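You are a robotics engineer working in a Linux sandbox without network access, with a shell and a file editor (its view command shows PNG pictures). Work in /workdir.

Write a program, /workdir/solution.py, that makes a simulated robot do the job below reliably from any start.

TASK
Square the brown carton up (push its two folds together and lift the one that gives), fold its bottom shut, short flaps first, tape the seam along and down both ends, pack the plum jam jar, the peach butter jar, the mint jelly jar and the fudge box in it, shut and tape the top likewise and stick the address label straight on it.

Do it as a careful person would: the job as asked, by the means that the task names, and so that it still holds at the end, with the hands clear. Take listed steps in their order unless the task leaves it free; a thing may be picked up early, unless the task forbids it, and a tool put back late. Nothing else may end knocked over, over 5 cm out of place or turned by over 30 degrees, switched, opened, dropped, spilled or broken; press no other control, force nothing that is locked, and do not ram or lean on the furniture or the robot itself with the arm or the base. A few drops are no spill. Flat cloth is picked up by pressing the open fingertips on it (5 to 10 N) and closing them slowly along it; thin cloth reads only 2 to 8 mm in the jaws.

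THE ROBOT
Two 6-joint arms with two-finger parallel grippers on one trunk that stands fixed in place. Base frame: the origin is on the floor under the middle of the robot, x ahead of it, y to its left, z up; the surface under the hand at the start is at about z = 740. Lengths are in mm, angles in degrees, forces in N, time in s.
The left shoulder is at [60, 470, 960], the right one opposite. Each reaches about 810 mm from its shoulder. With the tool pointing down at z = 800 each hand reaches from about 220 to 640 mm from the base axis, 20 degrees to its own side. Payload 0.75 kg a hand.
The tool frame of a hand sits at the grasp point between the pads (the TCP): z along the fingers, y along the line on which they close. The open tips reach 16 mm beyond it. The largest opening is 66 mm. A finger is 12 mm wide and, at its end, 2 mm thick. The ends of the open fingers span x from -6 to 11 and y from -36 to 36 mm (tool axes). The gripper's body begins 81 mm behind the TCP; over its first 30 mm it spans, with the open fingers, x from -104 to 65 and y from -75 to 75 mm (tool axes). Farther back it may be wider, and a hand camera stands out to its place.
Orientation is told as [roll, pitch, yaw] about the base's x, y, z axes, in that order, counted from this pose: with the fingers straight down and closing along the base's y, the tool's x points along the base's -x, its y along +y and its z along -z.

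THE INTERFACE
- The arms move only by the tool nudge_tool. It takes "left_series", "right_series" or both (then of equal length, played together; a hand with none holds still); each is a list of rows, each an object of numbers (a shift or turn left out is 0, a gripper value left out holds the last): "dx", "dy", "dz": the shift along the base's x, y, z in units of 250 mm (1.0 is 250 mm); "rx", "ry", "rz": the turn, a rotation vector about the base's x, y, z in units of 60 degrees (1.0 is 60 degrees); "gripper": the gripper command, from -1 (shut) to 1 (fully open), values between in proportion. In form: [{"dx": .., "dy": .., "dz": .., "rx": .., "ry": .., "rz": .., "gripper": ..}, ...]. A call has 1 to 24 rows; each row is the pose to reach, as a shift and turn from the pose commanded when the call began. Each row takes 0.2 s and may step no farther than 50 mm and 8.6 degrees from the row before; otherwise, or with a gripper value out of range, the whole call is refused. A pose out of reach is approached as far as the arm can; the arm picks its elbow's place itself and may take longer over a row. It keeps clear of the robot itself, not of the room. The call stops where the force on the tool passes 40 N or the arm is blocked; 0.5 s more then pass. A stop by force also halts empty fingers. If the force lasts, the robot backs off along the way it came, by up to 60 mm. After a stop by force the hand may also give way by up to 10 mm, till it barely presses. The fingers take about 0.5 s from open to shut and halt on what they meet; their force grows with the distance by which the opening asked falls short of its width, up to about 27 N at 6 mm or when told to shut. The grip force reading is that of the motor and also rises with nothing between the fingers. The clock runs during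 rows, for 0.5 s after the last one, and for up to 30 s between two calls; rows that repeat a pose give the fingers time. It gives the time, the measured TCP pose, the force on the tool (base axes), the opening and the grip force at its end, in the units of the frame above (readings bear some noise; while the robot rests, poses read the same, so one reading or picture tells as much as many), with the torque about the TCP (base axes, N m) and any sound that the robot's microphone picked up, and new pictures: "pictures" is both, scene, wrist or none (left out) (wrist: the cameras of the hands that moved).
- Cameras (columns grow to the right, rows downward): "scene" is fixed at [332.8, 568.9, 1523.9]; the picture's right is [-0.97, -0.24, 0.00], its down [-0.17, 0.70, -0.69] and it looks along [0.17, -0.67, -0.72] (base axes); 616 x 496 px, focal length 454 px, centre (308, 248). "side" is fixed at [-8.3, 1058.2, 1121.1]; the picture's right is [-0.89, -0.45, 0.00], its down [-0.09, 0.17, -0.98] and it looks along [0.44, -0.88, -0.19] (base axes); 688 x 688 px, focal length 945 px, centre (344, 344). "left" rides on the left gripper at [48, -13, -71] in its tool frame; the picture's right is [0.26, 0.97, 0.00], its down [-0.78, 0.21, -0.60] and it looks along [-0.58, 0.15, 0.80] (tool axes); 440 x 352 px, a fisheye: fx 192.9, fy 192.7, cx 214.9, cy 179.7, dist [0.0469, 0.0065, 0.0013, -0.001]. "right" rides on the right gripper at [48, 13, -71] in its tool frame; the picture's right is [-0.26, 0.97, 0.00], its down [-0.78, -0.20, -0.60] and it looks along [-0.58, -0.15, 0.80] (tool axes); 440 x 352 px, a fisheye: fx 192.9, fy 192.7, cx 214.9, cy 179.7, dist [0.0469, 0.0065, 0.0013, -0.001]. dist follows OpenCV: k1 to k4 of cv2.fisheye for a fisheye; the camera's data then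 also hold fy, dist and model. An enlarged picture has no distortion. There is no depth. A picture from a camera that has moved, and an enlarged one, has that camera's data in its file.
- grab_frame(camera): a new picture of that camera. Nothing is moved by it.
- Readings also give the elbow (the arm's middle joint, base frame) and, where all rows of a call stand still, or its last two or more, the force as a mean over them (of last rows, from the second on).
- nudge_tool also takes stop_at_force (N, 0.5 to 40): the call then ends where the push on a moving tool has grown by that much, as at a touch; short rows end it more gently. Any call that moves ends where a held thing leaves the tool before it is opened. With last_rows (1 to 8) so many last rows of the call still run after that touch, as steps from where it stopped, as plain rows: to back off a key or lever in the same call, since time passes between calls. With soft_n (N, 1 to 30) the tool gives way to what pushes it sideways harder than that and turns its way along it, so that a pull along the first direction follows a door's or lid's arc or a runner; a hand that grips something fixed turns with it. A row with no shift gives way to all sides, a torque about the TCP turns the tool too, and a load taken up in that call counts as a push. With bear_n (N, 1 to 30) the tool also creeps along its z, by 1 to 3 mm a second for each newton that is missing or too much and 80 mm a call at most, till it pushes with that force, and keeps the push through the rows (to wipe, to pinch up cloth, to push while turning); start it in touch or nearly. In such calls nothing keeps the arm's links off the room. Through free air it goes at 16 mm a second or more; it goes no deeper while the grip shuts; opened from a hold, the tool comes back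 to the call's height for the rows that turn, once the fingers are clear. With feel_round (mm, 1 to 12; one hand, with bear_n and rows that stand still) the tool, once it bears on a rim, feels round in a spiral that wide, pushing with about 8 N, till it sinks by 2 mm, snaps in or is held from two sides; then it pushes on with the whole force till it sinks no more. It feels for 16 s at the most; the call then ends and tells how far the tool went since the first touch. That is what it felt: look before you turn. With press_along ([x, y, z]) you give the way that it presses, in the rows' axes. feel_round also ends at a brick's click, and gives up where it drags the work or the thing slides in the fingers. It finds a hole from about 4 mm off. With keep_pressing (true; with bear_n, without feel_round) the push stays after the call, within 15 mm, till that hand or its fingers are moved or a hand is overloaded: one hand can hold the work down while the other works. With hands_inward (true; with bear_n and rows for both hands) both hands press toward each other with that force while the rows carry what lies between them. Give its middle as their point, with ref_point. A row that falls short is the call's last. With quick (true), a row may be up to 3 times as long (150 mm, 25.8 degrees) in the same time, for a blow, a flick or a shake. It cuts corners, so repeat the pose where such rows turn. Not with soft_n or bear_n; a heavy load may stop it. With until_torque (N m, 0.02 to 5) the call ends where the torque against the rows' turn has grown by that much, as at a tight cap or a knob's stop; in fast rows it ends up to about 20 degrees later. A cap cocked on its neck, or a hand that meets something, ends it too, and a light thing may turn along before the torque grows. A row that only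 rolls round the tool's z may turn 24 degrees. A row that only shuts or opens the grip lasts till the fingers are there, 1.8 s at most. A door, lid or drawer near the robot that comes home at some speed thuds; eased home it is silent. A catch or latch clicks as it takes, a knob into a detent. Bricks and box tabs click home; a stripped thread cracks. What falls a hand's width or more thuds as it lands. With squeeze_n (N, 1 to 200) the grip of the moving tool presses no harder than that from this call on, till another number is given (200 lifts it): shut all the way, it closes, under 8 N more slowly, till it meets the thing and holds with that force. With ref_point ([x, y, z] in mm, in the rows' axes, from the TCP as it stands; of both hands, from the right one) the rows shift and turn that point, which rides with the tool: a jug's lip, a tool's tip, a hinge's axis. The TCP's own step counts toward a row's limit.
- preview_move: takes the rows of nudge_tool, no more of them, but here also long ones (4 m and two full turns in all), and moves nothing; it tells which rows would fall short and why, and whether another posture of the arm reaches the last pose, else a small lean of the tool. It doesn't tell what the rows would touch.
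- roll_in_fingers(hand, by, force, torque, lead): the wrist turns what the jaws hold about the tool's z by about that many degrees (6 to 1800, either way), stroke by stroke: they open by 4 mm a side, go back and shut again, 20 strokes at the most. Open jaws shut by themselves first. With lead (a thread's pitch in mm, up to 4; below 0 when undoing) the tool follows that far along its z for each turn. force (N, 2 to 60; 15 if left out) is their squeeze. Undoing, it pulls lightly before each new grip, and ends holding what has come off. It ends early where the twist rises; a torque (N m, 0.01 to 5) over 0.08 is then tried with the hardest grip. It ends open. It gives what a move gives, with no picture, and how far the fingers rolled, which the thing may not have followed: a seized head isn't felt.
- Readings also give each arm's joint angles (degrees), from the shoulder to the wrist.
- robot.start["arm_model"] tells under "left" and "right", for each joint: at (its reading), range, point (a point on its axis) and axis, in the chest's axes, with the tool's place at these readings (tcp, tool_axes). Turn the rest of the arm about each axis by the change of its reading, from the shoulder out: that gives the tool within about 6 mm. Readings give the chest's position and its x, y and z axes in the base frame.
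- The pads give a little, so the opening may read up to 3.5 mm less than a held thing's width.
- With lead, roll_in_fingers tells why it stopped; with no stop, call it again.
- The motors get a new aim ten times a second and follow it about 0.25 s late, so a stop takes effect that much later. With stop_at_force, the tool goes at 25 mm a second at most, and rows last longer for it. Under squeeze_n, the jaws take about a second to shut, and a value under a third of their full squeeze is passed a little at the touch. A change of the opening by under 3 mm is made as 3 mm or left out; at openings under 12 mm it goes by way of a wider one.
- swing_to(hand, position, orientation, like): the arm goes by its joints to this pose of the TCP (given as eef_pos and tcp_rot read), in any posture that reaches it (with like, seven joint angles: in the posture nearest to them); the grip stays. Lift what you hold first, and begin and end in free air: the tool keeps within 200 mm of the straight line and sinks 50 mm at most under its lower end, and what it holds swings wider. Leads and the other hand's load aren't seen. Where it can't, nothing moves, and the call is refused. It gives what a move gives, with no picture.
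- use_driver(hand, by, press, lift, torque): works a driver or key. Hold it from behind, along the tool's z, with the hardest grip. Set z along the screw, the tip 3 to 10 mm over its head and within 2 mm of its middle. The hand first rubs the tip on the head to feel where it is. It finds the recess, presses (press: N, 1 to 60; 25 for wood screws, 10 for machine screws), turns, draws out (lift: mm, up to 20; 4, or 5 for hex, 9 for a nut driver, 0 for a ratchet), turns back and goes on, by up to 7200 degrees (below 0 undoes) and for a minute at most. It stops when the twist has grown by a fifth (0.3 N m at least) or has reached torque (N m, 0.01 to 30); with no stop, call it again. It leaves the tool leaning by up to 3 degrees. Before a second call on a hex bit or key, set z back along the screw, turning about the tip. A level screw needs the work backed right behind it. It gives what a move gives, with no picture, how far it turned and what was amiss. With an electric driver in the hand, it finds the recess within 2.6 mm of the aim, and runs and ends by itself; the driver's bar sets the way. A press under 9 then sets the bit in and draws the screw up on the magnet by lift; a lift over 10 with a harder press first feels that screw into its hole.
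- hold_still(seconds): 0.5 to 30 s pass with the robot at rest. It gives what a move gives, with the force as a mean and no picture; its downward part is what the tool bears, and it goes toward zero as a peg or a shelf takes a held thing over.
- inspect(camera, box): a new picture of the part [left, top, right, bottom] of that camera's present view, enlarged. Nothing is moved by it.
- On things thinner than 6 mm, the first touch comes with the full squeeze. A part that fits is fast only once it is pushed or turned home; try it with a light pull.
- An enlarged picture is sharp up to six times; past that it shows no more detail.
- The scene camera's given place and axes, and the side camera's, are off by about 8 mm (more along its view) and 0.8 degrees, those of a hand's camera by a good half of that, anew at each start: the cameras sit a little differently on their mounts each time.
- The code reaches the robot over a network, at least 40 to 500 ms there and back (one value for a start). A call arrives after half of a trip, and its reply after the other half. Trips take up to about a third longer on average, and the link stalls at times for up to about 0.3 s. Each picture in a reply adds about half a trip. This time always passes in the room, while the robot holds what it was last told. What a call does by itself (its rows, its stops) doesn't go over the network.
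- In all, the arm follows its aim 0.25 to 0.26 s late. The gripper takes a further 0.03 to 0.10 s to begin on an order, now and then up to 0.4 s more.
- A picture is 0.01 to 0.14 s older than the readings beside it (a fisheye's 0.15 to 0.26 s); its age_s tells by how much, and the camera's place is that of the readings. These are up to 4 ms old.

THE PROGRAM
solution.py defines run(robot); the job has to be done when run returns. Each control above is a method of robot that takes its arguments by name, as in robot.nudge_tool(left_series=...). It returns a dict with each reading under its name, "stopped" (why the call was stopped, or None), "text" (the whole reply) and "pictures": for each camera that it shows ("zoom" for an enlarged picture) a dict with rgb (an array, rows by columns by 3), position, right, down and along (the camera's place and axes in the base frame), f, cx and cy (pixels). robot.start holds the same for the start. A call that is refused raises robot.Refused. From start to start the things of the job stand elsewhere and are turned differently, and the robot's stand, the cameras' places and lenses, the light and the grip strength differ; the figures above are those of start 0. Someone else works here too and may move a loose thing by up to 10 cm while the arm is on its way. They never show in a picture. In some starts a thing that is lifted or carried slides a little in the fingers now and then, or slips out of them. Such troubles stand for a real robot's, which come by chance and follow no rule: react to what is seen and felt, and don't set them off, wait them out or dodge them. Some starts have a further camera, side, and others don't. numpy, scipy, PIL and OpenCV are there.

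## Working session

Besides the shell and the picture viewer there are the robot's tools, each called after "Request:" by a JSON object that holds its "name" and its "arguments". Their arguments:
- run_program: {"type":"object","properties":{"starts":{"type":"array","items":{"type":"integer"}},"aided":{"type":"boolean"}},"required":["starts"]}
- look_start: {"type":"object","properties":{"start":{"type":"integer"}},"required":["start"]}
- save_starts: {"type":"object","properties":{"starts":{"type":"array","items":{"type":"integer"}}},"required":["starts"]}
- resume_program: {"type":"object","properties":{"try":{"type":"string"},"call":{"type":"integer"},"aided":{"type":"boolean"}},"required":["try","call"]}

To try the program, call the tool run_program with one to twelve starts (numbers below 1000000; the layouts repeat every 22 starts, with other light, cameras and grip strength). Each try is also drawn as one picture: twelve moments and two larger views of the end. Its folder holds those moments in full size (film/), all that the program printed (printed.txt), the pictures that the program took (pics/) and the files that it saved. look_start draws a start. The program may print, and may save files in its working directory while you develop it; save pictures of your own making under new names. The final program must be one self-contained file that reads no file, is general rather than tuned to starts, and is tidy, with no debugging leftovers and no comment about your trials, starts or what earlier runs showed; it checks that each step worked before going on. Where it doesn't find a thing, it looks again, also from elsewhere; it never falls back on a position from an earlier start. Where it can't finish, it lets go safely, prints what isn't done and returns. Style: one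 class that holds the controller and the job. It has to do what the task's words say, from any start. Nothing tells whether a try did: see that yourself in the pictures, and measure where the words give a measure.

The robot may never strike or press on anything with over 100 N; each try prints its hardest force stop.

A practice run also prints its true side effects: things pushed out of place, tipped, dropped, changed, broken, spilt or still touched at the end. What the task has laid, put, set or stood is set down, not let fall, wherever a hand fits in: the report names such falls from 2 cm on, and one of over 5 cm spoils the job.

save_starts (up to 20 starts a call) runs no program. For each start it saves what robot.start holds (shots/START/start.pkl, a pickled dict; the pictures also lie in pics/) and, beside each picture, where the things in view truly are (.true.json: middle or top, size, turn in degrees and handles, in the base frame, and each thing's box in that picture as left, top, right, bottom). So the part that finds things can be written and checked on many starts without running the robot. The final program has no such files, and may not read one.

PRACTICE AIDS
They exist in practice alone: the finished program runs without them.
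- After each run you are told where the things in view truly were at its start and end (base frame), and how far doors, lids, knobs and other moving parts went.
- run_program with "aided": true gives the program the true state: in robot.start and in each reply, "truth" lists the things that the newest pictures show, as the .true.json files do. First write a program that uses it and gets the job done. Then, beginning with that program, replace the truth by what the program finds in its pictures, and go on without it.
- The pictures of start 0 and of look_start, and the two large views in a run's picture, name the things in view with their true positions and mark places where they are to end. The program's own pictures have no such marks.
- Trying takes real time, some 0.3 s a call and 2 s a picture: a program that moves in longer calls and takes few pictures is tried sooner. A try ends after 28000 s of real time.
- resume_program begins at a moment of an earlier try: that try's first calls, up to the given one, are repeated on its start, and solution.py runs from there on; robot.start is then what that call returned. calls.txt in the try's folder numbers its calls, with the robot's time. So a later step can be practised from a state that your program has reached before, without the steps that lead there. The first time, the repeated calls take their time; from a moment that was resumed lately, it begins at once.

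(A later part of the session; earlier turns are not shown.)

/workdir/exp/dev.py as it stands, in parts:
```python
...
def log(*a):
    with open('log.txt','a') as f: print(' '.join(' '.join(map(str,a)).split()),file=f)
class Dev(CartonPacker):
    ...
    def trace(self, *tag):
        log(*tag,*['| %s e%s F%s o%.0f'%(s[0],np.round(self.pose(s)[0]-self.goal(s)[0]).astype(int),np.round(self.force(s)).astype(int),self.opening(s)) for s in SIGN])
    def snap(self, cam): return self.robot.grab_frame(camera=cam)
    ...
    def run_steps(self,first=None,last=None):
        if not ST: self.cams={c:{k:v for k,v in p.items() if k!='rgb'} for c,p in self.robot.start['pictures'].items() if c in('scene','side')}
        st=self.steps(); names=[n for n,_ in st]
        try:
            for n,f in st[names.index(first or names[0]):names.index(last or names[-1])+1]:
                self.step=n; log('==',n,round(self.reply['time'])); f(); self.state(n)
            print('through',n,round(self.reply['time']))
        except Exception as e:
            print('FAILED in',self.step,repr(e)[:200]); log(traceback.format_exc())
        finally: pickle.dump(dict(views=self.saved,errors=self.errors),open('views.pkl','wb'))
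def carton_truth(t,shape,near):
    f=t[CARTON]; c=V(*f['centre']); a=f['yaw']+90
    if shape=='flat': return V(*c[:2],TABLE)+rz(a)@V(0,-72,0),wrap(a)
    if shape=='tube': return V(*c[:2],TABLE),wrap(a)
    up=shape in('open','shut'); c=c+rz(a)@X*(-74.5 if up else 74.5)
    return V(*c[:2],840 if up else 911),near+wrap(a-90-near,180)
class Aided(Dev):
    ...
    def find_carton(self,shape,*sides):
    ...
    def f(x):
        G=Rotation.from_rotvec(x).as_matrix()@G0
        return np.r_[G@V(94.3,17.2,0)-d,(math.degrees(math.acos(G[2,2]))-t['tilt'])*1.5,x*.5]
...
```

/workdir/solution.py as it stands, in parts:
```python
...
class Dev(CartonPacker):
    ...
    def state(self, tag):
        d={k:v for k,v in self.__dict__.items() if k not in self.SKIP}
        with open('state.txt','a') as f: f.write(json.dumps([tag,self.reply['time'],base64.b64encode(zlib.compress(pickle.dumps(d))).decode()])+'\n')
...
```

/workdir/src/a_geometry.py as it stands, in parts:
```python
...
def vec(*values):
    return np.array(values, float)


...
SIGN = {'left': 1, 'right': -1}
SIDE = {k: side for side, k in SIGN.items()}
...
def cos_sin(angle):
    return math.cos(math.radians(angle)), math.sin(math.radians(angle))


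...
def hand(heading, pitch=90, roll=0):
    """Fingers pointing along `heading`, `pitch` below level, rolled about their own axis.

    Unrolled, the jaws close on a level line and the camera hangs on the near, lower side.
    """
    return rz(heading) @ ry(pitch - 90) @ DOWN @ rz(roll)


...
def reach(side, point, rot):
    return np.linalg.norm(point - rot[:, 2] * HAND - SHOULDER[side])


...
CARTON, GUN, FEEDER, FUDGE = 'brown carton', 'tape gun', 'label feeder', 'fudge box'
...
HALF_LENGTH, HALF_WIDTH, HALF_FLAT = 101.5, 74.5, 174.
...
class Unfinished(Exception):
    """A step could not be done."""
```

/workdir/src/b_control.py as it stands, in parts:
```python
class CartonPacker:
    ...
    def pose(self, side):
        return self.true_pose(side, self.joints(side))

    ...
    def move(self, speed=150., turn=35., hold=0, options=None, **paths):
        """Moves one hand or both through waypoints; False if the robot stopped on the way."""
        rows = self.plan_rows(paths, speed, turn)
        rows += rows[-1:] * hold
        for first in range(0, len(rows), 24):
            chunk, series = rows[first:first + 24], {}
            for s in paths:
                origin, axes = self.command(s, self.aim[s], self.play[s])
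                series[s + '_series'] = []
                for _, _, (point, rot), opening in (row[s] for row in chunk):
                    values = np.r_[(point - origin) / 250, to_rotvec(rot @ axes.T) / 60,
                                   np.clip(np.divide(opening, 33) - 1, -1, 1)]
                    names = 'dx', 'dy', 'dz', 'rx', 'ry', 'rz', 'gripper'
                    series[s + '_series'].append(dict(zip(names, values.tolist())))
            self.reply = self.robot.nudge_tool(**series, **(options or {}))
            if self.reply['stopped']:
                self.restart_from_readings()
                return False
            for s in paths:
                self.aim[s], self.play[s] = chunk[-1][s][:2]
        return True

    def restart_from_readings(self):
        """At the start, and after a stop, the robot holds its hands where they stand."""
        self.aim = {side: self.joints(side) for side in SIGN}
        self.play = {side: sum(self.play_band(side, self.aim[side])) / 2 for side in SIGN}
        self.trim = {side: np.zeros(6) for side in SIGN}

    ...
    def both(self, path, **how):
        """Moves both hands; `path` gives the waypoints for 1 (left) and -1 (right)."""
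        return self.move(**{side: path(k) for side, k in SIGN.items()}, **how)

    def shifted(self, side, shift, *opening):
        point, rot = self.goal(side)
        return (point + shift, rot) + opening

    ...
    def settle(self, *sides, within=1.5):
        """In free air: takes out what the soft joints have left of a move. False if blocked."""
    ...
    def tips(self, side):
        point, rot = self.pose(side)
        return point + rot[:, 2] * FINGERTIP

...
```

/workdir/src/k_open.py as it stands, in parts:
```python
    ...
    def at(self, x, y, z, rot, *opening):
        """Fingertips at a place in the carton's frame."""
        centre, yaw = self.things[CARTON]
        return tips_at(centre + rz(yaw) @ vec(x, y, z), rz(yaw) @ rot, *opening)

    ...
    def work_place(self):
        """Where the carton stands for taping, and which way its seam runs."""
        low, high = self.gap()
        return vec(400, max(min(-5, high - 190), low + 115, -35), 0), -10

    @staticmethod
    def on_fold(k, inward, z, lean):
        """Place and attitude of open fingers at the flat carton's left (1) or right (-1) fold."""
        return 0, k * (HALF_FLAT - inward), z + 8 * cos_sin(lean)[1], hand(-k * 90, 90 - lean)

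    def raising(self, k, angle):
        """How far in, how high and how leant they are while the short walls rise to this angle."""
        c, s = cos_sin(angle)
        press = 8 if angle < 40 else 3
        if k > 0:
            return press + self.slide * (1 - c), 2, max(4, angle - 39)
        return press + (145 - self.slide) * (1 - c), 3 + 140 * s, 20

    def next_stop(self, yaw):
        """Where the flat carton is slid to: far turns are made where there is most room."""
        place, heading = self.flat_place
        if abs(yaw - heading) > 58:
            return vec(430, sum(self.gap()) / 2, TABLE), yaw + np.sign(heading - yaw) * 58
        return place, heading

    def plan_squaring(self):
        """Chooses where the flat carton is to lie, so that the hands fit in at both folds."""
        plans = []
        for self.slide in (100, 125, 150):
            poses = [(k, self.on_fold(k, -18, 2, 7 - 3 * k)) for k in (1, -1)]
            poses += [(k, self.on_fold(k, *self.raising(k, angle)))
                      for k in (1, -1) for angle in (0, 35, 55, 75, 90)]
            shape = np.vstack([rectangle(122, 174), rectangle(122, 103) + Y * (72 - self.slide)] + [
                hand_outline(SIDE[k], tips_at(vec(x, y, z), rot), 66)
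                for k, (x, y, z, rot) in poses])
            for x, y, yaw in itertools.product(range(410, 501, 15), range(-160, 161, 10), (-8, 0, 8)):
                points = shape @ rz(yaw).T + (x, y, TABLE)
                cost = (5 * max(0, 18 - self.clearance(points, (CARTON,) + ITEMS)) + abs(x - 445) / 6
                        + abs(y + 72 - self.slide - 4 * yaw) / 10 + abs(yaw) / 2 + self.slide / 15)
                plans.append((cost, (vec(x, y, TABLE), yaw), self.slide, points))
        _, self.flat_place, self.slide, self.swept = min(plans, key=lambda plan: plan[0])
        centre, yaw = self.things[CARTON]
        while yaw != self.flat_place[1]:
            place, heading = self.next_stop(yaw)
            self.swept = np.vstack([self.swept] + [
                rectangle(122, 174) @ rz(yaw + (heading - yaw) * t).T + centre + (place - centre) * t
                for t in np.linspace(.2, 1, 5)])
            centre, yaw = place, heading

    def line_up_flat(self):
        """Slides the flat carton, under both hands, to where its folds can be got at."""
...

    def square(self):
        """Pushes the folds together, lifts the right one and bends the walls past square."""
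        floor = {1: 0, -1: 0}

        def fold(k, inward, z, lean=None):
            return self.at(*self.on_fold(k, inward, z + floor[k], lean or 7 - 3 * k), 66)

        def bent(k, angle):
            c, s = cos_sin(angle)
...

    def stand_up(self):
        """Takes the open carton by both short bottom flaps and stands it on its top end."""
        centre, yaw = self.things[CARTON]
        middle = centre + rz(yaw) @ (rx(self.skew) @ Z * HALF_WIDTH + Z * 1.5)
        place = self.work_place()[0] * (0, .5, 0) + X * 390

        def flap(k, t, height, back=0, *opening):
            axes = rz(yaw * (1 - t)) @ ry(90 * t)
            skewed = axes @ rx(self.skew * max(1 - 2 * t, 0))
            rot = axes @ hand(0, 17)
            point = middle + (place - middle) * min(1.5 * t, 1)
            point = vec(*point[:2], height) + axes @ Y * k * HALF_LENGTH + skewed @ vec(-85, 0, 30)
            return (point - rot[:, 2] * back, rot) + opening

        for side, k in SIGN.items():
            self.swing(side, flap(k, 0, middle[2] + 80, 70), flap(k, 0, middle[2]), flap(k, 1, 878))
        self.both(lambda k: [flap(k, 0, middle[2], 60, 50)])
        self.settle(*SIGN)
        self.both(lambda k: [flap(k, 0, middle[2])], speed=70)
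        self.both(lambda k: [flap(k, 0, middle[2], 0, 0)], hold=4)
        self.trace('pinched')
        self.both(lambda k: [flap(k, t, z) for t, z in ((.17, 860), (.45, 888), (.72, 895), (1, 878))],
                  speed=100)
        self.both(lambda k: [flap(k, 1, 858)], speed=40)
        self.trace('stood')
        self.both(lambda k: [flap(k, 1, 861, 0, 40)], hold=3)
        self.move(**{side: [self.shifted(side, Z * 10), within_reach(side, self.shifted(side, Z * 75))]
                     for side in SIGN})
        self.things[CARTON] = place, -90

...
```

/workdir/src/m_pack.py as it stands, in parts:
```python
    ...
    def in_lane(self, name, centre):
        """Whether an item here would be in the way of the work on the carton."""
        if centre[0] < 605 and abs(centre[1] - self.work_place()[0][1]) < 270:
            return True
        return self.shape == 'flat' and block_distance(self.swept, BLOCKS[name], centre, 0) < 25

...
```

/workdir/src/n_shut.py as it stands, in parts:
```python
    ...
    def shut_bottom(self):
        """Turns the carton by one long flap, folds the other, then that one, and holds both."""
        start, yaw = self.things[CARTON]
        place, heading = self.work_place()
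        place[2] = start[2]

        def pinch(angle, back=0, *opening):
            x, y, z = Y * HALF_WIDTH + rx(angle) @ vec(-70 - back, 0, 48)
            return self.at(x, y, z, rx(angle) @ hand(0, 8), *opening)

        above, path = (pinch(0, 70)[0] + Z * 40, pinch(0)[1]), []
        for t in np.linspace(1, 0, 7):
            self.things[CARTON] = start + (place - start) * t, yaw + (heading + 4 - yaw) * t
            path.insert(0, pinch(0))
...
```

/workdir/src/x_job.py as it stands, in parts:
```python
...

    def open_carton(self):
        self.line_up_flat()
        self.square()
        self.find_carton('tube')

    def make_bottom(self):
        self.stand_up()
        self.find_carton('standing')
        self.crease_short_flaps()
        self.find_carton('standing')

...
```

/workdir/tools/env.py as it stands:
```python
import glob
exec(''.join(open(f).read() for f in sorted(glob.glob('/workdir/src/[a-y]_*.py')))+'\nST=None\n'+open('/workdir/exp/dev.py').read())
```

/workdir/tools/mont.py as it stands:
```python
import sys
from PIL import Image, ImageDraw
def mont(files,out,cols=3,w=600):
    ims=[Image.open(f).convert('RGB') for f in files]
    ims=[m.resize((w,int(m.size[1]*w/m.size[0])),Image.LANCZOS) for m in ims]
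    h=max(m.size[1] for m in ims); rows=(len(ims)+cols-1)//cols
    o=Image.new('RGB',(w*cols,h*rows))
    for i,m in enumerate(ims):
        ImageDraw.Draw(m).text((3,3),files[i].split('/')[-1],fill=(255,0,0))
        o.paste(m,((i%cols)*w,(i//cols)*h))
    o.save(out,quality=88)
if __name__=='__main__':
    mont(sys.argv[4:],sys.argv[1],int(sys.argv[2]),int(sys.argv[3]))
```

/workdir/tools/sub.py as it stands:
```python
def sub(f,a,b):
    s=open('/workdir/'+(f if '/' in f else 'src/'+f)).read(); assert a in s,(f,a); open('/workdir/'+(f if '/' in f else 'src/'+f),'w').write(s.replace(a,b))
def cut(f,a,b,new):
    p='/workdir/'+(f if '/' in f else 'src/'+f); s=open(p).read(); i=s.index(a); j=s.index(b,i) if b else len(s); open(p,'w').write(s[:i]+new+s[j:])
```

```bash
cd /workdir
cat > /tmp/e.py <<'EOF'
exec(open('/workdir/tools/sub.py').read())
cut('k_open.py','    @staticmethod\n    def on_fold','    def next_stop','''    @staticmethod
    def on_fold(k, inward, z, lean=None):
        """Place and attitude of open fingers at the flat carton's left (1) or right (-1) fold."""
        lean = lean or 14.5 - 1.5 * k
        return 0, k * (HALF_FLAT - inward), z + 10.5 * cos_sin(lean)[1], hand(-k * 90, 90 - lean)

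    def raising(self, k, angle):
        """How far in, how high and how leant they are while the short walls rise to this angle."""
        c, s = cos_sin(angle)
        press = 9 if angle < 40 else 4
        if k > 0:
            return press + self.slide * (1 - c), 1.5, max(13, angle - 39)
        return press + (145 - self.slide) * (1 - c), 2 + 140 * s, 20

''')
sub('k_open.py',"self.on_fold(k, -18, 2, 7 - 3 * k)) for k in (1, -1)]","self.on_fold(k, -17, 0)) for k in (1, -1)]")
cut('k_open.py','    def square(','    def stand_up','''    def square(self, height):
        """Pushes the folds together, lifts the right one and bends the walls past square.

        The walls give only when the fingertips meet the folds at their very hinges: the left one
        on the table, the right one about `height` over it. False if they stay flat.
        """
        floor, hinge = {1: 0, -1: 0}, {1: .3, -1: height}

        def fold(k, inward, z, lean=None):
            return self.at(*self.on_fold(k, inward, z + floor[k], lean), 66)

        def pushing(k, inward, lift=0):
            return fold(k, inward, hinge[k] + lift * (k < 0))

        def bent(k, angle):
            c, s = cos_sin(angle)
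            if k > 0:
                return fold(k, 3 + self.slide + 200 * (1 - c), 200 * s - 3, 51 + angle * .3)
            return fold(k, 148 - self.slide - min(angle, 10) / 2, 142, 20 + angle * .15)

        def span():
            return np.linalg.norm(self.tips('left') - self.tips('right'))

        self.both(lambda k: [fold(k, 0, 130), fold(k, -15, 16)])
        self.settle(*SIGN)
        self.both(lambda k: [fold(k, -15, -5)], speed=30)
        floor = {k: self.pose(side)[0][2] - fold(k, 0, 0)[0][2] for k, side in SIDE.items()}
        self.trace('floor', vec(*floor.values()))
        self.both(lambda k: [fold(k, -17, 12), pushing(k, -9)], speed=30)
        self.settle(*SIGN, within=.6)
        self.both(lambda k: [pushing(k, -3)], speed=25)
        self.settle(*SIGN, within=.6)
        self.both(lambda k: [pushing(k, 8)], speed=25)
        flat = span()
        self.trace('flat', round(flat))
        if flat > 2 * HALF_FLAT - 5:
            self.both(lambda k: [pushing(k, 8, 28), pushing(k, 19, 28), pushing(k, 19, 68)], speed=20)
        self.trace('gave', round(flat - span()))
        if not 5 < flat - span() < 21:
            self.both(lambda k: [pushing(k, 6, 3), pushing(k, -12, 3), fold(k, -12, 130)], speed=50)
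            return False
        self.both(lambda k: [fold(k, *self.raising(k, a)) for a in (35, 43, 55, 70, 90)], speed=50)
        self.trace('square')
        self.both(lambda k: [bent(k, a) for a in (4, 10, 20, 30, 40, 50)], speed=50)
        self.trace('bent')
        self.both(lambda k: [bent(k, a) for a in (40, 30, 20, 10, 0)], speed=60)
        self.move(left=[self.shifted('left', vec(0, 25, 10)), self.shifted('left', vec(0, 50, 170))],
                  right=[self.shifted('right', vec(0, -50, 0)), self.shifted('right', vec(0, -70, 70))],
                  speed=80)
        return True

''')
cut('x_job.py','    def open_carton','    def make_bottom','''    def open_carton(self):
        for height in (5.3, 6.2, 4.4, 5.3, 7, 3.5):
            self.line_up_flat()
            if self.square(height):
                self.find_carton('tube')
                return
        raise Unfinished('the carton would not square up')

''')
sub('a_geometry.py','''    """A step could not be done."""
''','''    """A step could not be done."""


class Bumped(Unfinished):
    """A hand met something that stopped it."""


''')
sub('b_control.py','''            if self.reply['stopped']:
                self.restart_from_readings()
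                return False
            for s in paths:''','''            if self.was_stopped():
                return False
            for s in paths:''')
sub('b_control.py','''        if self.reply['stopped']:
            self.restart_from_readings()
            return False
''','''        if self.was_stopped():
            return False
''')
sub('b_control.py','    def restart_from_readings','''    def was_stopped(self):
        reason = self.reply['stopped']
        if reason:
            self.restart_from_readings()
            if 'left the tool' not in reason:
                raise Bumped(reason)
        return bool(reason)

    def restart_from_readings''')
sub('n_shut.py','''        place, heading = self.work_place()
        place[2] = start[2]
''','''        place, heading = self.work_place(), -18
        place[2] = start[2]
''')
sub('n_shut.py','self.work_place()[0]\n','self.work_place()\n')
sub('k_open.py','self.work_place()[0] *','self.work_place() *')
sub('m_pack.py','self.work_place()[0][1]','self.work_place()[1]')
sub('k_open.py','''"""Where the carton stands for taping, and which way its seam runs."""''','''"""Where the carton stands for taping and packing."""''')
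sub('k_open.py','-35), 0), -10','-35), 0)')
sub('exp/dev.py',"""        log(*tag,*['| %s""","""        if self.SPY and self.step in self.SPY and not str(tag[0]).startswith('!'):
            self.snap('scene'); t=self.fresh
            if CARTON in t: c,a=carton_truth(t,self.shape,self.things[CARTON][1]); tag+=('C',c[:2].round(),a,'t%g'%t[CARTON]['tilt'])
        log(*tag,*['| %s""")
sub('exp/dev.py',"    SKIP=(","    SPY=('bottom','flip','top')\n    SKIP=(")
sub('exp/dev.py',"print('FAILED in',self.step,repr(e)[:200]); log(traceback.format_exc())","print('FAILED in',self.step,repr(e)[:120]); log('FAILED',repr(e)[:150],[f.name+':%d'%f.lineno for f in traceback.extract_tb(e.__traceback__)][1:6]); self.snap('scene'); self.snap('left'); self.snap('right')")
EOF
python3 /tmp/e.py && grep -n "work_place" src/* tools/dry.py | cut -c1-140; ./mk Aided
```

```text
src/k_open.py:14:    def work_place(self):
src/k_open.py:141:        place = self.work_place() * (0, .5, 0) + X * 390
src/m_pack.py:79:        if centre[0] < 605 and abs(centre[1] - self.work_place()[1]) < 270:
src/n_shut.py:67:        place, heading = self.work_place(), -18
src/n_shut.py:100:        place = self.work_place()
```

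Request:
{"name": "run_program", "arguments": {"starts": [0,5,14,2], "aided": true}}

```text
start 0: the program ran to its end; ended at 190 s after 136 calls; force stops 1, the hardest at 40 N; side effects: parcel right is still touched; parcel back is still touched; parcel left is still touched; picture: runs/070_start0/film.png
truly, at the start (base frame, mm): brown carton middle [447.0, 60.0, 742.0], turned -79.0 degrees; plum jam jar middle [674.0, 227.0, 773.0], turned -86.0 degrees; brown carton inside top [406.0, 53.0, 816.0], turned -79.0 degrees; peach butter jar middle [618.0, 63.0, 773.0], turned -141.0 degrees; mint jelly jar middle [595.0, -428.0, 773.0], turned 21.0 degrees; fudge box middle [455.0, -438.0, 760.0], turned -142.0 degrees; address label middle [457.0, 285.0, 815.0], turned -54.0 degrees; brown carton left bottom flap middle [362.0, 72.0, 748.0], turned to 0.0 degrees (shut 90.0, open 0.0); brown carton front bottom flap middle [363.0, 44.0, 742.0], turned to 0.0 degrees (shut 90.0, open 0.0); brown carton back bottom flap middle [391.0, -98.0, 751.0], turned to 0.0 degrees (shut 90.0, open 0.0); brown carton left wall middle [442.0, 88.0, 748.0], turned to 2.0 degrees (shut 90.0, open 0.0); red tape gun middle [439.0, -263.0, 769.0], turned 6.0 degrees; brown carton back wall middle [474.0, -82.0, 751.0], turned to 178.0 degrees (shut 90.0, open 0.0); brown carton left top flap middle [522.0, 103.0, 748.0], turned to 0.0 degrees (shut 90.0, open 0.0); label feeder middle [479.0, 301.0, 777.0], turned -54.0 degrees; brown carton front top flap middle [531.0, 76.0, 742.0], turned to 0.0 degrees (shut 90.0, open 0.0)
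truly, at the end (base frame, mm): brown carton middle [433.0, 42.0, 745.0], turned -80.0 degrees; plum jam jar middle [674.0, 227.0, 773.0], turned -86.0 degrees; brown carton inside top [393.0, 37.0, 820.0], turned -80.0 degrees; peach butter jar middle [618.0, 63.0, 773.0], turned -141.0 degrees; mint jelly jar middle [595.0, -428.0, 773.0], turned 21.0 degrees; fudge box middle [455.0, -438.0, 760.0], turned -142.0 degrees; address label middle [456.0, 293.0, 815.0], turned -63.0 degrees; brown carton left wall middle [424.0, 99.0, 804.0], turned to 51.6 degrees (shut 90.0, open 0.0); brown carton right wall middle [460.0, -101.0, 805.0], turned to 51.6 degrees (shut 90.0, open 0.0); brown carton left bottom flap middle [345.0, 85.0, 806.0], turned to 0.0 degrees (shut 90.0, open 0.0); brown carton back wall middle [451.0, -44.0, 864.0], turned to 128.4 degrees (shut 90.0, open 0.0); brown carton right bottom flap middle [380.0, -115.0, 807.0], turned to 0.0 degrees (shut 90.0, open 0.0); brown carton left top flap middle [504.0, 114.0, 802.0], turned to -0.0 degrees (shut 90.0, open 0.0); brown carton right top flap middle [540.0, -86.0, 803.0], turned to 0.3 degrees (shut 90.0, open 0.0); brown carton back bottom flap middle [368.0, -58.0, 866.0], turned to 0.0 degrees (shut 90.0, open 0.0); brown carton front bottom flap middle [349.0, 27.0, 747.0], turned to 0.0 degrees (shut 90.0, open 0.0)
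truly, parts that move: brown carton left bottom flap turns from 90 (shut) to 0 (open) degrees: 0 at the start, 0 to 0 on the way, 0 at the end; brown carton front bottom flap turns from 90 (shut) to 0 (open) degrees: 0 at the start, 0 to 0 on the way, 0 at the end; brown carton back bottom flap turns from 90 (shut) to 0 (open) degrees: 0 at the start, 0 to 0 on the way, 0 at the end; brown carton left wall turns from 90 (shut) to 0 (open) degrees: 2 at the start, 2 to 53.1 on the way, 51.6 at the end; brown carton back wall turns from 90 (shut) to 0 (open) degrees: 178 at the start, 126.9 to 178 on the way, 128.4 at the end; brown carton left top flap turns from 90 (shut) to 0 (open) degrees: 0 at the start, 0 to 0 on the way, -0 at the end; brown carton front top flap turns from 90 (shut) to 0 (open) degrees: 0 at the start, 0 to 1.4 on the way, 1.4 at the end; brown carton back top flap turns from 90 (shut) to 0 (open) degrees: 0 at the start, 0 to 0 on the way, 0 at the end
FAILED in open Bumped('stopped in row 8 (left hand): the force on the tool passed its limit at 40 N (the readings are from after the st

start 5: the program ran to its end; ended at 163 s after 134 calls; force stops 1, the hardest at 40 N; side effects: parcel right is still touched; parcel back is still touched; parcel left is still touched; picture: runs/070_start5/film.png
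truly, at the start (base frame, mm): brown carton middle [465.0, 182.0, 742.0], turned -90.0 degrees; plum jam jar middle [648.0, 325.0, 773.0], turned -102.0 degrees; brown carton inside top [423.0, 182.0, 816.0], turned -90.0 degrees; peach butter jar middle [493.0, 345.0, 773.0], turned -11.0 degrees; mint jelly jar middle [650.0, -309.0, 773.0], turned -155.0 degrees; fudge box middle [527.0, -335.0, 760.0], turned -108.0 degrees; address label middle [415.0, 480.0, 815.0], turned -90.0 degrees; brown carton right bottom flap middle [384.0, 10.0, 744.0], turned to -0.0 degrees (shut 90.0, open 0.0); brown carton back bottom flap middle [380.0, 38.0, 751.0], turned to 0.0 degrees (shut 90.0, open 0.0); label feeder middle [441.0, 480.0, 777.0], turned -90.0 degrees; red tape gun middle [489.0, -163.0, 769.0], turned 6.0 degrees; brown carton back wall middle [465.0, 38.0, 751.0], turned to 178.0 degrees (shut 90.0, open 0.0); brown carton left wall middle [465.0, 210.0, 748.0], turned to 2.0 degrees (shut 90.0, open 0.0); brown carton left bottom flap middle [384.0, 210.0, 748.0], turned to 0.0 degrees (shut 90.0, open 0.0); brown carton left top flap middle [546.0, 210.0, 748.0], turned to 0.0 degrees (shut 90.0, open 0.0); brown carton back top flap middle [550.0, 38.0, 751.0], turned to 0.0 degrees (shut 90.0, open 0.0)
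truly, at the end (base frame, mm): brown carton middle [432.0, 86.0, 745.0], turned -95.0 degrees; plum jam jar middle [648.0, 325.0, 773.0], turned -102.0 degrees; brown carton inside top [391.0, 88.0, 820.0], turned -95.0 degrees; peach butter jar middle [596.0, 449.0, 773.0], turned 34.0 degrees; mint jelly jar middle [650.0, -309.0, 773.0], turned -155.0 degrees; fudge box middle [527.0, -335.0, 760.0], turned -108.0 degrees; address label middle [415.0, 480.0, 815.0], turned -90.0 degrees; brown carton left wall middle [441.0, 173.0, 821.0], turned to 80.2 degrees (shut 90.0, open 0.0); brown carton right wall middle [423.0, -30.0, 815.0], turned to 80.2 degrees (shut 90.0, open 0.0); brown carton left bottom flap middle [361.0, 180.0, 822.0], turned to 0.0 degrees (shut 90.0, open 0.0); brown carton left top flap middle [522.0, 166.0, 819.0], turned to 0.0 degrees (shut 90.0, open 0.0); brown carton back wall middle [432.0, 58.0, 891.0], turned to 99.8 degrees (shut 90.0, open 0.0); brown carton right bottom flap middle [342.0, -22.0, 817.0], turned to -0.0 degrees (shut 90.0, open 0.0); brown carton right top flap middle [504.0, -37.0, 814.0], turned to 0.0 degrees (shut 90.0, open 0.0); brown carton back bottom flap middle [348.0, 65.0, 893.0], turned to 0.0 degrees (shut 90.0, open 0.0); brown carton front bottom flap middle [347.0, 93.0, 747.0], turned to 0.2 degrees (shut 90.0, open 0.0)
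truly, parts that move: brown carton right bottom flap turns from 90 (shut) to 0 (open) degrees: -0 at the start, -0 to -0 on the way, -0 at the end; brown carton back bottom flap turns from 90 (shut) to 0 (open) degrees: 0 at the start, 0 to 0 on the way, 0 at the end; brown carton back wall turns from 90 (shut) to 0 (open) degrees: 178 at the start, 99.7 to 178 on the way, 99.8 at the end; brown carton left wall turns from 90 (shut) to 0 (open) degrees: 2 at the start, 2 to 80.3 on the way, 80.2 at the end; brown carton left bottom flap turns from 90 (shut) to 0 (open) degrees: 0 at the start, 0 to 0 on the way, 0 at the end; brown carton left top flap turns from 90 (shut) to 0 (open) degrees: 0 at the start, 0 to 0 on the way, 0 at the end; brown carton back top flap turns from 90 (shut) to 0 (open) degrees: 0 at the start, 0 to 0 on the way, 0 at the end; brown carton front bottom flap turns from 90 (shut) to 0 (open) degrees: 0 at the start, 0 to 0.2 on the way, 0.2 at the end
FAILED in open Bumped('stopped in row 13 (left hand): the force on the tool passed its limit at 40 N (the readings are from after the s

start 14: the program ran to its end; ended at 423 s after 315 calls; force stops 0; side effects: none; picture: runs/070_start14/film.png
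truly, at the start (base frame, mm): brown carton middle [386.0, 21.0, 742.0], turned 20.0 degrees; plum jam jar middle [642.0, 171.0, 773.0], turned -117.0 degrees; brown carton inside top [400.0, -19.0, 816.0], turned 20.0 degrees; peach butter jar middle [588.0, 284.0, 773.0], turned 141.0 degrees; mint jelly jar middle [664.0, -423.0, 773.0], turned -89.0 degrees; fudge box middle [474.0, -163.0, 760.0], turned 59.0 degrees; address label middle [354.0, 247.0, 815.0], turned -72.0 degrees; brown carton left bottom flap middle [387.0, -65.0, 748.0], turned to 0.0 degrees (shut 90.0, open 0.0); brown carton left wall middle [360.0, 11.0, 748.0], turned to 2.0 degrees (shut 90.0, open 0.0); brown carton front bottom flap middle [415.0, -59.0, 742.0], turned to 0.0 degrees (shut 90.0, open 0.0); brown carton left top flap middle [332.0, 88.0, 748.0], turned to 0.0 degrees (shut 90.0, open 0.0); brown carton front top flap middle [357.0, 101.0, 742.0], turned to 0.0 degrees (shut 90.0, open 0.0); red tape gun middle [439.0, -313.0, 769.0], turned 6.0 degrees; brown carton back bottom flap middle [551.0, -10.0, 751.0], turned to 0.0 degrees (shut 90.0, open 0.0); brown carton back wall middle [522.0, 70.0, 751.0], turned to 178.0 degrees (shut 90.0, open 0.0)
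truly, at the end (base frame, mm): brown carton middle [478.0, 13.0, 742.0], turned -100.0 degrees; plum jam jar middle [601.0, 404.0, 773.0], turned -117.0 degrees; brown carton inside top [437.0, 20.0, 816.0], turned -100.0 degrees; peach butter jar middle [588.0, 284.0, 773.0], turned 141.0 degrees; mint jelly jar middle [664.0, -423.0, 773.0], turned -89.0 degrees; fudge box middle [595.0, -519.0, 760.0], turned 16.0 degrees; address label middle [355.0, 249.0, 815.0], turned -70.0 degrees; brown carton back bottom flap middle [373.0, -95.0, 819.0], turned to 0.5 degrees (shut 90.0, open 0.0); brown carton right bottom flap middle [370.0, -134.0, 779.0], turned to -0.1 degrees (shut 90.0, open 0.0); label feeder middle [380.0, 258.0, 777.0], turned -70.0 degrees; brown carton back wall middle [456.0, -110.0, 819.0], turned to 149.7 degrees (shut 90.0, open 0.0); brown carton left bottom flap middle [405.0, 65.0, 782.0], turned to 0.0 degrees (shut 90.0, open 0.0); red tape gun middle [439.0, -313.0, 769.0], turned 6.0 degrees; brown carton back top flap middle [540.0, -125.0, 819.0], turned to 0.3 degrees (shut 90.0, open 0.0); brown carton front bottom flap middle [395.0, 28.0, 742.0], turned to 0.3 degrees (shut 90.0, open 0.0); brown carton right top flap middle [530.0, -162.0, 779.0], turned to 0.2 degrees (shut 90.0, open 0.0)
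truly, parts that move: brown carton left bottom flap turns from 90 (shut) to 0 (open) degrees: 0 at the start, 0 to 0 on the way, 0 at the end; brown carton left wall turns from 90 (shut) to 0 (open) degrees: 2 at the start, 2 to 78.7 on the way, 30.3 at the end; brown carton front bottom flap turns from 90 (shut) to 0 (open) degrees: 0 at the start, 0 to 0.3 on the way, 0.3 at the end; brown carton left top flap turns from 90 (shut) to 0 (open) degrees: 0 at the start, 0 to 0.4 on the way, 0.2 at the end; brown carton front top flap turns from 90 (shut) to 0 (open) degrees: 0 at the start, 0 to 0.5 on the way, 0.5 at the end; brown carton back bottom flap turns from 90 (shut) to 0 (open) degrees: 0 at the start, 0 to 0.5 on the way, 0.5 at the end; brown carton back wall turns from 90 (shut) to 0 (open) degrees: 178 at the start, 101.4 to 178 on the way, 149.7 at the end; brown carton back top flap turns from 90 (shut) to 0 (open) degrees: 0 at the start, 0 to 0.6 on the way, 0.3 at the end
FAILED in open Unfinished('not squared')

start 2: the program ran to its end; ended at 413 s after 274 calls; force stops 1, the hardest at 40 N; side effects: parcel back is still touched; parcel front bottom is still touched; picture: runs/070_start2/film.png
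truly, at the start (base frame, mm): brown carton middle [465.0, 82.0, 742.0], turned -90.0 degrees; plum jam jar middle [665.0, 209.0, 773.0], turned -21.0 degrees; brown carton inside top [423.0, 82.0, 816.0], turned -90.0 degrees; peach butter jar middle [664.0, 446.0, 773.0], turned -117.0 degrees; mint jelly jar middle [583.0, -393.0, 773.0], turned -55.0 degrees; fudge box middle [712.0, -365.0, 760.0], turned 94.0 degrees; address label middle [415.0, 380.0, 815.0], turned -90.0 degrees; brown carton left bottom flap middle [384.0, 110.0, 748.0], turned to 0.0 degrees (shut 90.0, open 0.0); label feeder middle [441.0, 380.0, 777.0], turned -90.0 degrees; brown carton left wall middle [465.0, 110.0, 748.0], turned to 2.0 degrees (shut 90.0, open 0.0); brown carton front bottom flap middle [380.0, 82.0, 742.0], turned to 0.0 degrees (shut 90.0, open 0.0); brown carton left top flap middle [546.0, 110.0, 748.0], turned to 0.0 degrees (shut 90.0, open 0.0); brown carton front top flap middle [550.0, 82.0, 742.0], turned to 0.0 degrees (shut 90.0, open 0.0); brown carton back bottom flap middle [380.0, -62.0, 751.0], turned to 0.0 degrees (shut 90.0, open 0.0); brown carton back wall middle [465.0, -62.0, 751.0], turned to 178.0 degrees (shut 90.0, open 0.0); brown carton right bottom flap middle [384.0, -90.0, 744.0], turned to -0.0 degrees (shut 90.0, open 0.0)
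truly, at the end (base frame, mm): brown carton middle [434.0, -117.0, 858.0], turned -11.0 degrees; plum jam jar middle [665.0, 209.0, 773.0], turned -21.0 degrees; brown carton inside top [448.0, -45.0, 901.0], turned -11.0 degrees; peach butter jar middle [664.0, 446.0, 773.0], turned -117.0 degrees; mint jelly jar middle [583.0, -393.0, 773.0], turned -55.0 degrees; fudge box middle [712.0, -365.0, 760.0], turned 94.0 degrees; address label middle [415.0, 380.0, 815.0], turned -90.0 degrees; brown carton front bottom flap middle [441.0, -82.0, 906.0], turned to 90.3 degrees (shut 90.0, open 0.0); brown carton left bottom flap middle [386.0, -34.0, 903.0], turned to 90.0 degrees (shut 90.0, open 0.0); brown carton back bottom flap middle [459.0, -9.0, 907.0], turned to 90.0 degrees (shut 90.0, open 0.0); brown carton back wall middle [467.0, 28.0, 859.0], turned to 91.8 degrees (shut 90.0, open 0.0); brown carton left wall middle [350.0, -26.0, 859.0], turned to 88.2 degrees (shut 90.0, open 0.0); brown carton right bottom flap middle [514.0, -57.0, 903.0], turned to 90.0 degrees (shut 90.0, open 0.0); brown carton back top flap middle [468.0, 38.0, 776.0], turned to -14.1 degrees (shut 90.0, open 0.0); brown carton front top flap middle [437.0, -104.0, 775.0], turned to 19.4 degrees (shut 90.0, open 0.0); brown carton left top flap middle [351.0, -25.0, 777.0], turned to -0.1 degrees (shut 90.0, open 0.0)
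truly, parts that move: brown carton left bottom flap turns from 90 (shut) to 0 (open) degrees: 0 at the start, -1.4 to 166.6 on the way, 90 at the end; brown carton left wall turns from 90 (shut) to 0 (open) degrees: 2 at the start, 2 to 135 on the way, 88.2 at the end; brown carton front bottom flap turns from 90 (shut) to 0 (open) degrees: 0 at the start, 0 to 90.3 on the way, 90.3 at the end; brown carton left top flap turns from 90 (shut) to 0 (open) degrees: 0 at the start, -0.1 to 0 on the way, -0.1 at the end; brown carton front top flap turns from 90 (shut) to 0 (open) degrees: 0 at the start, 0 to 19.4 on the way, 19.4 at the end; brown carton back bottom flap turns from 90 (shut) to 0 (open) degrees: 0 at the start, 0 to 90.1 on the way, 90 at the end; brown carton back wall turns from 90 (shut) to 0 (open) degrees: 178 at the start, 45 to 178 on the way, 91.8 at the end; brown carton right bottom flap turns from 90 (shut) to 0 (open) degrees: -0 at the start, -0 to 156.2 on the way, 90 at the end
FAILED in flip Bumped('stopped in row 3 (right hand): the force on the tool passed its limit at 40 N (the readings are from after the s
```

```bash
cd /workdir; for s in 0 5 14; do echo "#### $s"; ./lg 70 $s open | grep -v dragged | cut -c1-130; done;  echo "### 2"; ./lg 70 2 open | cut -c1-140
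```

```text
#### 0
== open 104
C flat [460.7 -10.7 740. ] 11.0 tilt 0 bbf=0 bw=178 fbf=0 ftf=0 lbf=0 ltf=0 lw=2 rbf=-0
C flat [428.3 0.9 740. ] 9.0 tilt 0 bbf=0 bw=178 fbf=0 ftf=0 lbf=0 ltf=0 lw=2
! blocked ['left'] | l e[3 -4 8] F[2 -4 4] o66 | r e[1 1 -1] F[-4 0 2] o66
floor [16.2 2. ] | l e[7 -10 21] F[-1 -2 18] o66 | r e[4 3 7] F[-6 0 13] o66
flat 333 | l e[0 0 0] F[-4 3 1] o66 | r e[-1 -1 0] F[-4 -4 1] o66
gave 0 | l e[0 0 0] F[-4 3 1] o66 | r e[-1 -1 0] F[-4 -4 1] o66
C flat [426.3 8.9 740. ] 9.0 tilt 0 bbf=0 bw=178 fbf=0 ftf=0 lbf=0 ltf=0 lw=2
floor [-1.6 0.3] | l e[1 -1 3] F[-5 2 10] o65 | r e[2 0 5] F[-8 -6 10] o66
flat 350 | l e[0 2 0] F[-5 16 12] o66 | r e[7 -14 -2] F[-3 -14 2] o66
gave 11 | l e[2 5 0] F[-7 22 15] o66 | r e[9 -14 -2] F[0 -10 -1] o66
FAILED Bumped('stopped in row 8 (left hand): the force on the tool passed its limit at 40 N (the readings are from after the stop)
#### 5
== open 115
C flat [465. 110. 740.] 0.0 tilt 0 bbf=0 bw=178 fbf=0 lbf=0 ltf=0 lw=2 rbf=-0 rw=2
! blocked ['right'] | l e[-1 -1 -1] F[0 1 -3] o0 | r e[-1 -1 -2] F[-1 -2 -2] o0
C flat [429.5 109.4 740. ] -6.0 tilt 0 bbf=0 bw=178 fbf=0 lbf=0 ltf=0 lw=2 rbf=-0
floor [2. 1.4] | l e[2 0 7] F[-14 7 22] o66 | r e[1 2 6] F[-5 -6 7] o66
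flat 351 | l e[4 9 0] F[-6 10 10] o66 | r e[2 -9 -3] F[-6 -15 3] o66
gave 9 | l e[7 17 0] F[-4 16 13] o66 | r e[3 -7 -4] F[-1 -6 -2] o66
FAILED Bumped('stopped in row 13 (left hand): the force on the tool passed its limit at 40 N (the readings are from after the stop
#### 14
== open 137
C flat [453.7 45.6 740. ] 110.0 tilt 0 btf=0 bw=178 fbf=0 ftf=0 lbf=0 ltf=0 lw=2 rtf=-0
C flat [440.8 -34.3 740. ] 66.0 tilt 0 bbf=0.5 btf=0.5 bw=178 fbf=0.1 ftf=0 lbf=0 ltf=0 lw=2
C flat [438.6 -36.7 740. ] 20.0 tilt 0 bbf=0.4 bw=178 fbf=0.1 ftf=0 lbf=0 ltf=0.4 lw=2
C flat [480.5 -8.6 740. ] -6.0 tilt 0 bbf=0.4 btf=0.4 bw=178 fbf=0.1 lbf=0 lw=2 rtf=-0
! blocked ['left'] | l e[3 -3 12] F[3 -5 1] o66 | r e[3 -1 0] F[-4 -2 2] o66
floor [28.3 1.1] | l e[7 -6 33] F[-9 4 29] o66 | r e[3 1 6] F[-8 -5 12] o66
flat 335 | l e[2 2 0] F[-6 4 1] o66 | r e[-1 -1 -1] F[-5 -3 2] o66
gave 0 | l e[2 2 0] F[-6 4 1] o66 | r e[-1 -1 -1] F[-5 -3 2] o66
C flat [482.5 4.4 740. ] -6.0 tilt 0 bbf=0.4 btf=0.4 bw=178 fbf=0.1 lbf=0 lw=2 rtf=-0
C flat [485. -8.3 740. ] -8.0 tilt 0 bbf=0.4 btf=0.4 bw=178 fbf=0.1 lbf=0 lw=2 rtf=-0
! blocked ['left'] | l e[-2 1 -4] F[8 -4 -3] o66 | r e[0 0 0] F[-4 -2 1] o66
floor [1. 0.8] | l e[0 2 6] F[-10 6 10] o66 | r e[0 1 6] F[-14 -11 18] o66
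flat 351 | l e[2 6 0] F[-5 12 5] o66 | r e[2 -13 -5] F[-6 -12 2] o66
gave 1 | l e[7 17 0] F[-7 18 8] o66 | r e[4 -17 -8] F[-2 -13 -1] o66
C flat [483.7 -7.1 740. ] -9.0 tilt 0 bbf=0.4 btf=0.4 bw=178 fbf=0.1 lbf=0 lw=2 rtf=0
floor [1.3 1.3] | l e[3 -1 6] F[-2 4 9] o66 | r e[0 -1 6] F[-13 -12 21] o66
flat 351 | l e[5 10 0] F[-6 9 3] o66 | r e[1 -7 -4] F[-6 -8 1] o66
gave 1 | l e[11 20 0] F[-6 15 6] o66 | r e[3 -12 -6] F[-2 -9 -2] o66
C flat [483.7 -1.1 740. ] -9.0 tilt 0 bbf=0.5 btf=0.4 bw=178 fbf=0.1 lbf=0 lw=2 rtf=0
floor [0.9 1. ] | l e[2 0 6] F[-11 6 10] o65 | r e[0 0 6] F[-8 -6 11] o65
flat 350 | l e[3 8 1] F[-7 10 6] o66 | r e[0 -9 -4] F[-5 -11 1] o66
gave 0 | l e[9 20 1] F[-8 17 9] o66 | r e[4 -12 -6] F[-2 -8 -3] o66
C flat [484.7 2.9 740. ] -9.0 tilt 0 bbf=0.5 btf=0.4 bw=178 fbf=0.1 lbf=0 lw=2 rtf=-0
C flat [483.7 -10.1 740. ] -9.0 tilt 0 bbf=0.5 btf=0.4 bw=178 fbf=0.1 lbf=0 lw=2 rtf=-0
floor [1.3 1.8] | l e[0 -1 6] F[-6 6 11] o66 | r e[4 2 7] F[-4 -4 9] o66
flat 350 | l e[4 10 0] F[-6 10 5] o66 | r e[0 -8 -3] F[-6 -10 1] o66
gave 2 | l e[11 20 0] F[-5 14 5] o66 | r e[1 -10 -6] F[-2 -8 -1] o66
C flat [484.7 -6.1 740. ] -9.0 tilt 0 bbf=0.5 btf=0.4 bw=177.2 fbf=0.1 lbf=0 lw=2.8 rtf=-0
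floor [0.8 1. ] | l e[2 -1 6] F[-14 9 14] o66 | r e[0 1 6] F[-7 -4 13] o66
flat 351 | l e[5 9 0] F[-4 12 7] o66 | r e[1 -9 -3] F[-6 -12 3] o66
gave 9 | l e[9 17 0] F[-4 18 10] o66 | r e[1 -6 -4] F[-1 -5 -3] o66
square | l e[-1 -2 -1] F[-2 4 2] o66 | r e[-1 1 0] F[-4 -5 0] o66
bent | l e[23 44 -50] F[2 30 -8] o66 | r e[17 -33 -3] F[5 -25 5] o66
C tube [478. 13. 740.] -10.0 tilt 0 bbf=0.5 btf=0.3 bw=149.7 fbf=0.3 lbf=0 rbf=-0.1 rtf=0.2
FAILED Unfinished('not squared') ['open_carton:1224', 'find_carton:1364']
### 2
== open 90
C flat [465. 10. 740.] 0.0 tilt 0 bbf=0 bw=178 fbf=0 lbf=0 ltf=0 lw=2 rbf=-0 rtf=-0 rw=2
dragged | l e[11 0 14] F[7 -2 5] o0 | r e[11 2 14] F[8 2 4] o0
C flat [428.5 11.4 740. ] -6.0 tilt 0 bbf=0 bw=178 fbf=0 lbf=0 ltf=0 lw=2 rtf=-0
floor [0.5 -1.9] | l e[1 -1 5] F[-8 6 13] o66 | r e[1 -1 3] F[-6 -7 11] o66
flat 350 | l e[5 9 0] F[-4 11 6] o66 | r e[1 -9 -3] F[-5 -12 1] o66
gave 1 | l e[7 19 -1] F[-9 22 13] o66 | r e[2 -13 -5] F[-3 -13 -1] o66
C flat [426.2 7.5 740. ] -7.0 tilt 0 bbf=0 btf=0 bw=178 fbf=0.1 lbf=0 lw=2 rtf=-0
floor [0.6 -1.7] | l e[0 1 6] F[-12 8 13] o66 | r e[0 -1 3] F[-9 -6 13] o65
flat 349 | l e[3 9 0] F[-6 13 7] o66 | r e[1 -8 -3] F[-5 -11 1] o66
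gave 9 | l e[8 16 0] F[-3 16 9] o66 | r e[0 -6 -3] F[-2 -6 -2] o66
square | l e[4 7 -1] F[-3 9 5] o66 | r e[2 0 4] F[-3 -4 3] o66
bent | l e[7 10 -9] F[1 10 -3] o66 | r e[3 -8 0] F[4 -6 0] o66
C tube [420. -26. 740.] -8.0 tilt 0 bbf=0 btf=0 bw=101.6 fbf=0.1 lbf=0 lw=78.4 rbf=-0 rtf=-0 rw=78.4
== stand 187
! stand_up:774 ["right hand out of reach, approached as far as the arm can: row 3 (row 3: the arm would meet the robot's body; "]
! settle:383 ["right hand out of reach, approached as far as the arm can: row 1 (row 1: the arm would meet the robot's body; "]
! blocked ['right'] | l e[1 1 -2] F[0 4 1] o50 | r e[-2 2 15] F[1 1 -3] o50
pinched | l e[4 2 -1] F[0 6 4] o2 | r e[-2 3 15] F[-2 -4 3] o2
stood | l e[1 0 6] F[8 -7 7] o2 | r e[1 -1 22] F[7 6 6] o2
C standing [390.2 -4.5 911. ] -95.0 tilt 90 bbf=-0 fbf=0.9 ftf=1.2 lbf=-0.3 ltf=-0.1 lw=91 rbf=0.3 rtf=-0 rw=91
! crease_short_flaps:804 ['stopped in row 3 (right hand): the held thing left the tool; the commanded pose is now the measured one']
! crease_short_flaps:804 ['stopped in row 3 (right hand): the held thing left the tool; the commanded pose is now the measured one']
creased | l e[0 0 0] F[0 0 3] o7 | r e[0 0 0] F[0 2 2] o10
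C standing [399.3 -3.2 911. ] -94.0 tilt 90 bbf=-0 fbf=0.9 ftf=0.6 lbf=86.4 ltf=-0.1 lw=87.4 rbf=86 rtf=-0 rw=87.4
== bottom 236
pinched C [403. -3.] -95.0 t90 | l e[0 -1 -1] F[-5 2 0] o2 | r e[-2 -2 0] F[1 2 1] o66
turned C [399. -6.] -15.0 t90 | l e[0 2 -1] F[1 4 3] o2 | r e[-2 -3 0] F[1 2 -1] o66
C standing [399.3 -6. 911. ] -15.0 tilt 90 bbf=0.6 btf=-0.1 bw=92.7 fbf=0.9 lbf=86.3 ltf=-0.1 lw=87.3 rbf=85.9 rw=87.3
right C [424. -1.] -9.0 t90 | l e[2 2 -1] F[3 0 2] o3 | r e[-2 7 13] F[-1 5 8] o0
rolled C [422. -1.] -9.0 t90 | l e[3 2 -1] F[5 -4 0] o3 | r e[-2 6 9] F[-4 0 9] o0
hold C [423. -3.] -9.0 t90 | l e[3 -4 17] F[1 -1 14] o0 | r e[1 2 0] F[4 2 -1] o50
C inverted [422.7 -3.4 911. ] -9.0 tilt 90 bbf=83.6 bw=91.8 fbf=90.3 ftf=2.8 lbf=90 ltf=-0.1 lw=88.2 rbf=90 rw=88.2
== tape1 286
(138, 40, 84) t0.12 e [2. 1. -10.] F-5
grip [49. -3.3 -5.7] [1.7 -5.2 -0.2]
(132, -45, 84) t0.09 e [1. -1. -9.] F-3
! roll:1127 ['heard: rip']
(110, -45, 84, 22) t-0.99 e [10. -7. 5.] F-5
! roll:1127 ['heard: rip']
(110, -8, 84, 22) t-0.87 e [10. -7. 1.] F-7
(116, -8, 84) t0.10 e [-2. 0. 3.] F-4
grip [43.2 -3.8 -6.4] [0.6 -8. -0.9]
(90, 24, 88) t0.05 e [-2. -0. 2.] F-3
! roll:1127 ['heard: rip']
(72, -8, 88) t0.06 e [-2. -2. 22.] F3
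! roll:1127 ['heard: rip']
(55, -9, 88) t0.09 e [-2. -2. 23.] F3
! roll:1127 ['heard: rip, rip']
(-20, -9, 86) t0.06 e [-1. -3. 23.] F3
! roll:1127 ['heard: rip, rip']
(-75, -9, 84) t-0.04 e [-1. -3. 22.] F2
! roll:1127 ['heard: rip']
(-128, -4, 78) t0.13 e [0. -1. 5.] F-6
(-128, -14, 40) t0.29 e [2. -1. 2.] F-2
grip [40.6 -2.9 -0.7] [-0.1 -7.6 0.1]
(-128, -14, 40) t0.31 e [1. -0. 2.] F-6
! roll:1127 ['heard: rip']
(-108, -14, 40, -20) t1.26 e [-9. 0. -0.] F-1
! roll:1127 ['heard: rip']
(-108, -50, 40, -20) t1.11 e [-11. 1. 2.] F-1
(-108, -50, 47, -20) t1.12 e [-11. 1. -1.] F-8
! roll:1127 ['heard: snap']
(-108, -50, 54, -20) t1.14 e [-14. 3. 1.] F-7
(-150, 50, 48) t0.20 e [-2. -0. -0.] F-7
(0, 120, 45) t0.24 e [-2. 0. -3.] F-5
C inverted [425.4 -2.2 911. ] -8.0 tilt 90 bbf=90.1 btf=1.7 bw=91.8 fbf=90.3 ftf=0.8 lbf=90 ltf=-0.1 lw=88.2 rbf=90
== flip 390
squeezed C [426. -3.] -9.0 t90 | l e[9 16 -3] F[-3 18 2] o66 | r e[6 -14 -7] F[-5 -18 1] o66
FAILED Bumped('stopped in row 3 (right hand): the force on the tool passed its limit at 40 N (the readings are from after the stop); the com
```

```bash
cd /workdir && ls -ld --time-style=full-iso runs/066* runs/070* | cut -c30-; stat -c '%y %n' runs/070_start*/log.txt runs/070_start*/pics/000_scene.png solution.py | cut -c12-19,36-; grep -n "nudge" runs/070_start14/calls.txt | tail -12 | cut -c1-100; python3 - <<'EOF'
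import json
for l in open('/workdir/runs/070_start14/state.txt'): print(json.loads(l)[:2])
EOF
ls runs/070_start14/film; python3 tools/mont.py view/a.jpg 2 600 $(ls runs/070_start14/film/* | tail -4)
```

```text
 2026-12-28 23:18:22.480494215 +0000 runs/066_start0
 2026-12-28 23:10:41.968474792 +0000 runs/066_start14
 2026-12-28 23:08:24.648469000 +0000 runs/066_start2
 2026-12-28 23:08:39.500469626 +0000 runs/066_start5
 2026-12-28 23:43:55.156558861 +0000 runs/070_start0
 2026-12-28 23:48:07.788569517 +0000 runs/070_start14
 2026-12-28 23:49:01.776571794 +0000 runs/070_start2
 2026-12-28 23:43:33.356557942 +0000 runs/070_start5
23:43:23 runs/070_start0/log.txt
23:47:47 runs/070_start14/log.txt
23:48:33 runs/070_start2/log.txt
23:43:03 runs/070_start5/log.txt
00:00:00 runs/070_start0/pics/000_scene.png
00:00:00 runs/070_start14/pics/000_scene.png
00:00:00 runs/070_start2/pics/000_scene.png
00:00:00 runs/070_start5/pics/000_scene.png
23:39:58 solution.py
295:295 391.5 s nudge_tool
296:296 392.3 s nudge_tool
297:297 393.3 s nudge_tool
298:298 394.0 s nudge_tool
299:299 394.8 s nudge_tool
300:300 396.0 s nudge_tool
301:301 400.6 s nudge_tool
302:302 403.8 s nudge_tool
303:303 408.4 s nudge_tool
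304:304 411.9 s nudge_tool
305:305 415.5 s nudge_tool
308:308 419.8 s nudge_tool
['survey', 89.7]
['lane', 136.6]
00_0s.png
01_27s.png
02_52s.png
03_75s.png
04_102s.png
05_132s.png
06_157s.png
07_195s.png
08_244s.png
09_301s.png
10_376s.png
11_423s.png
```

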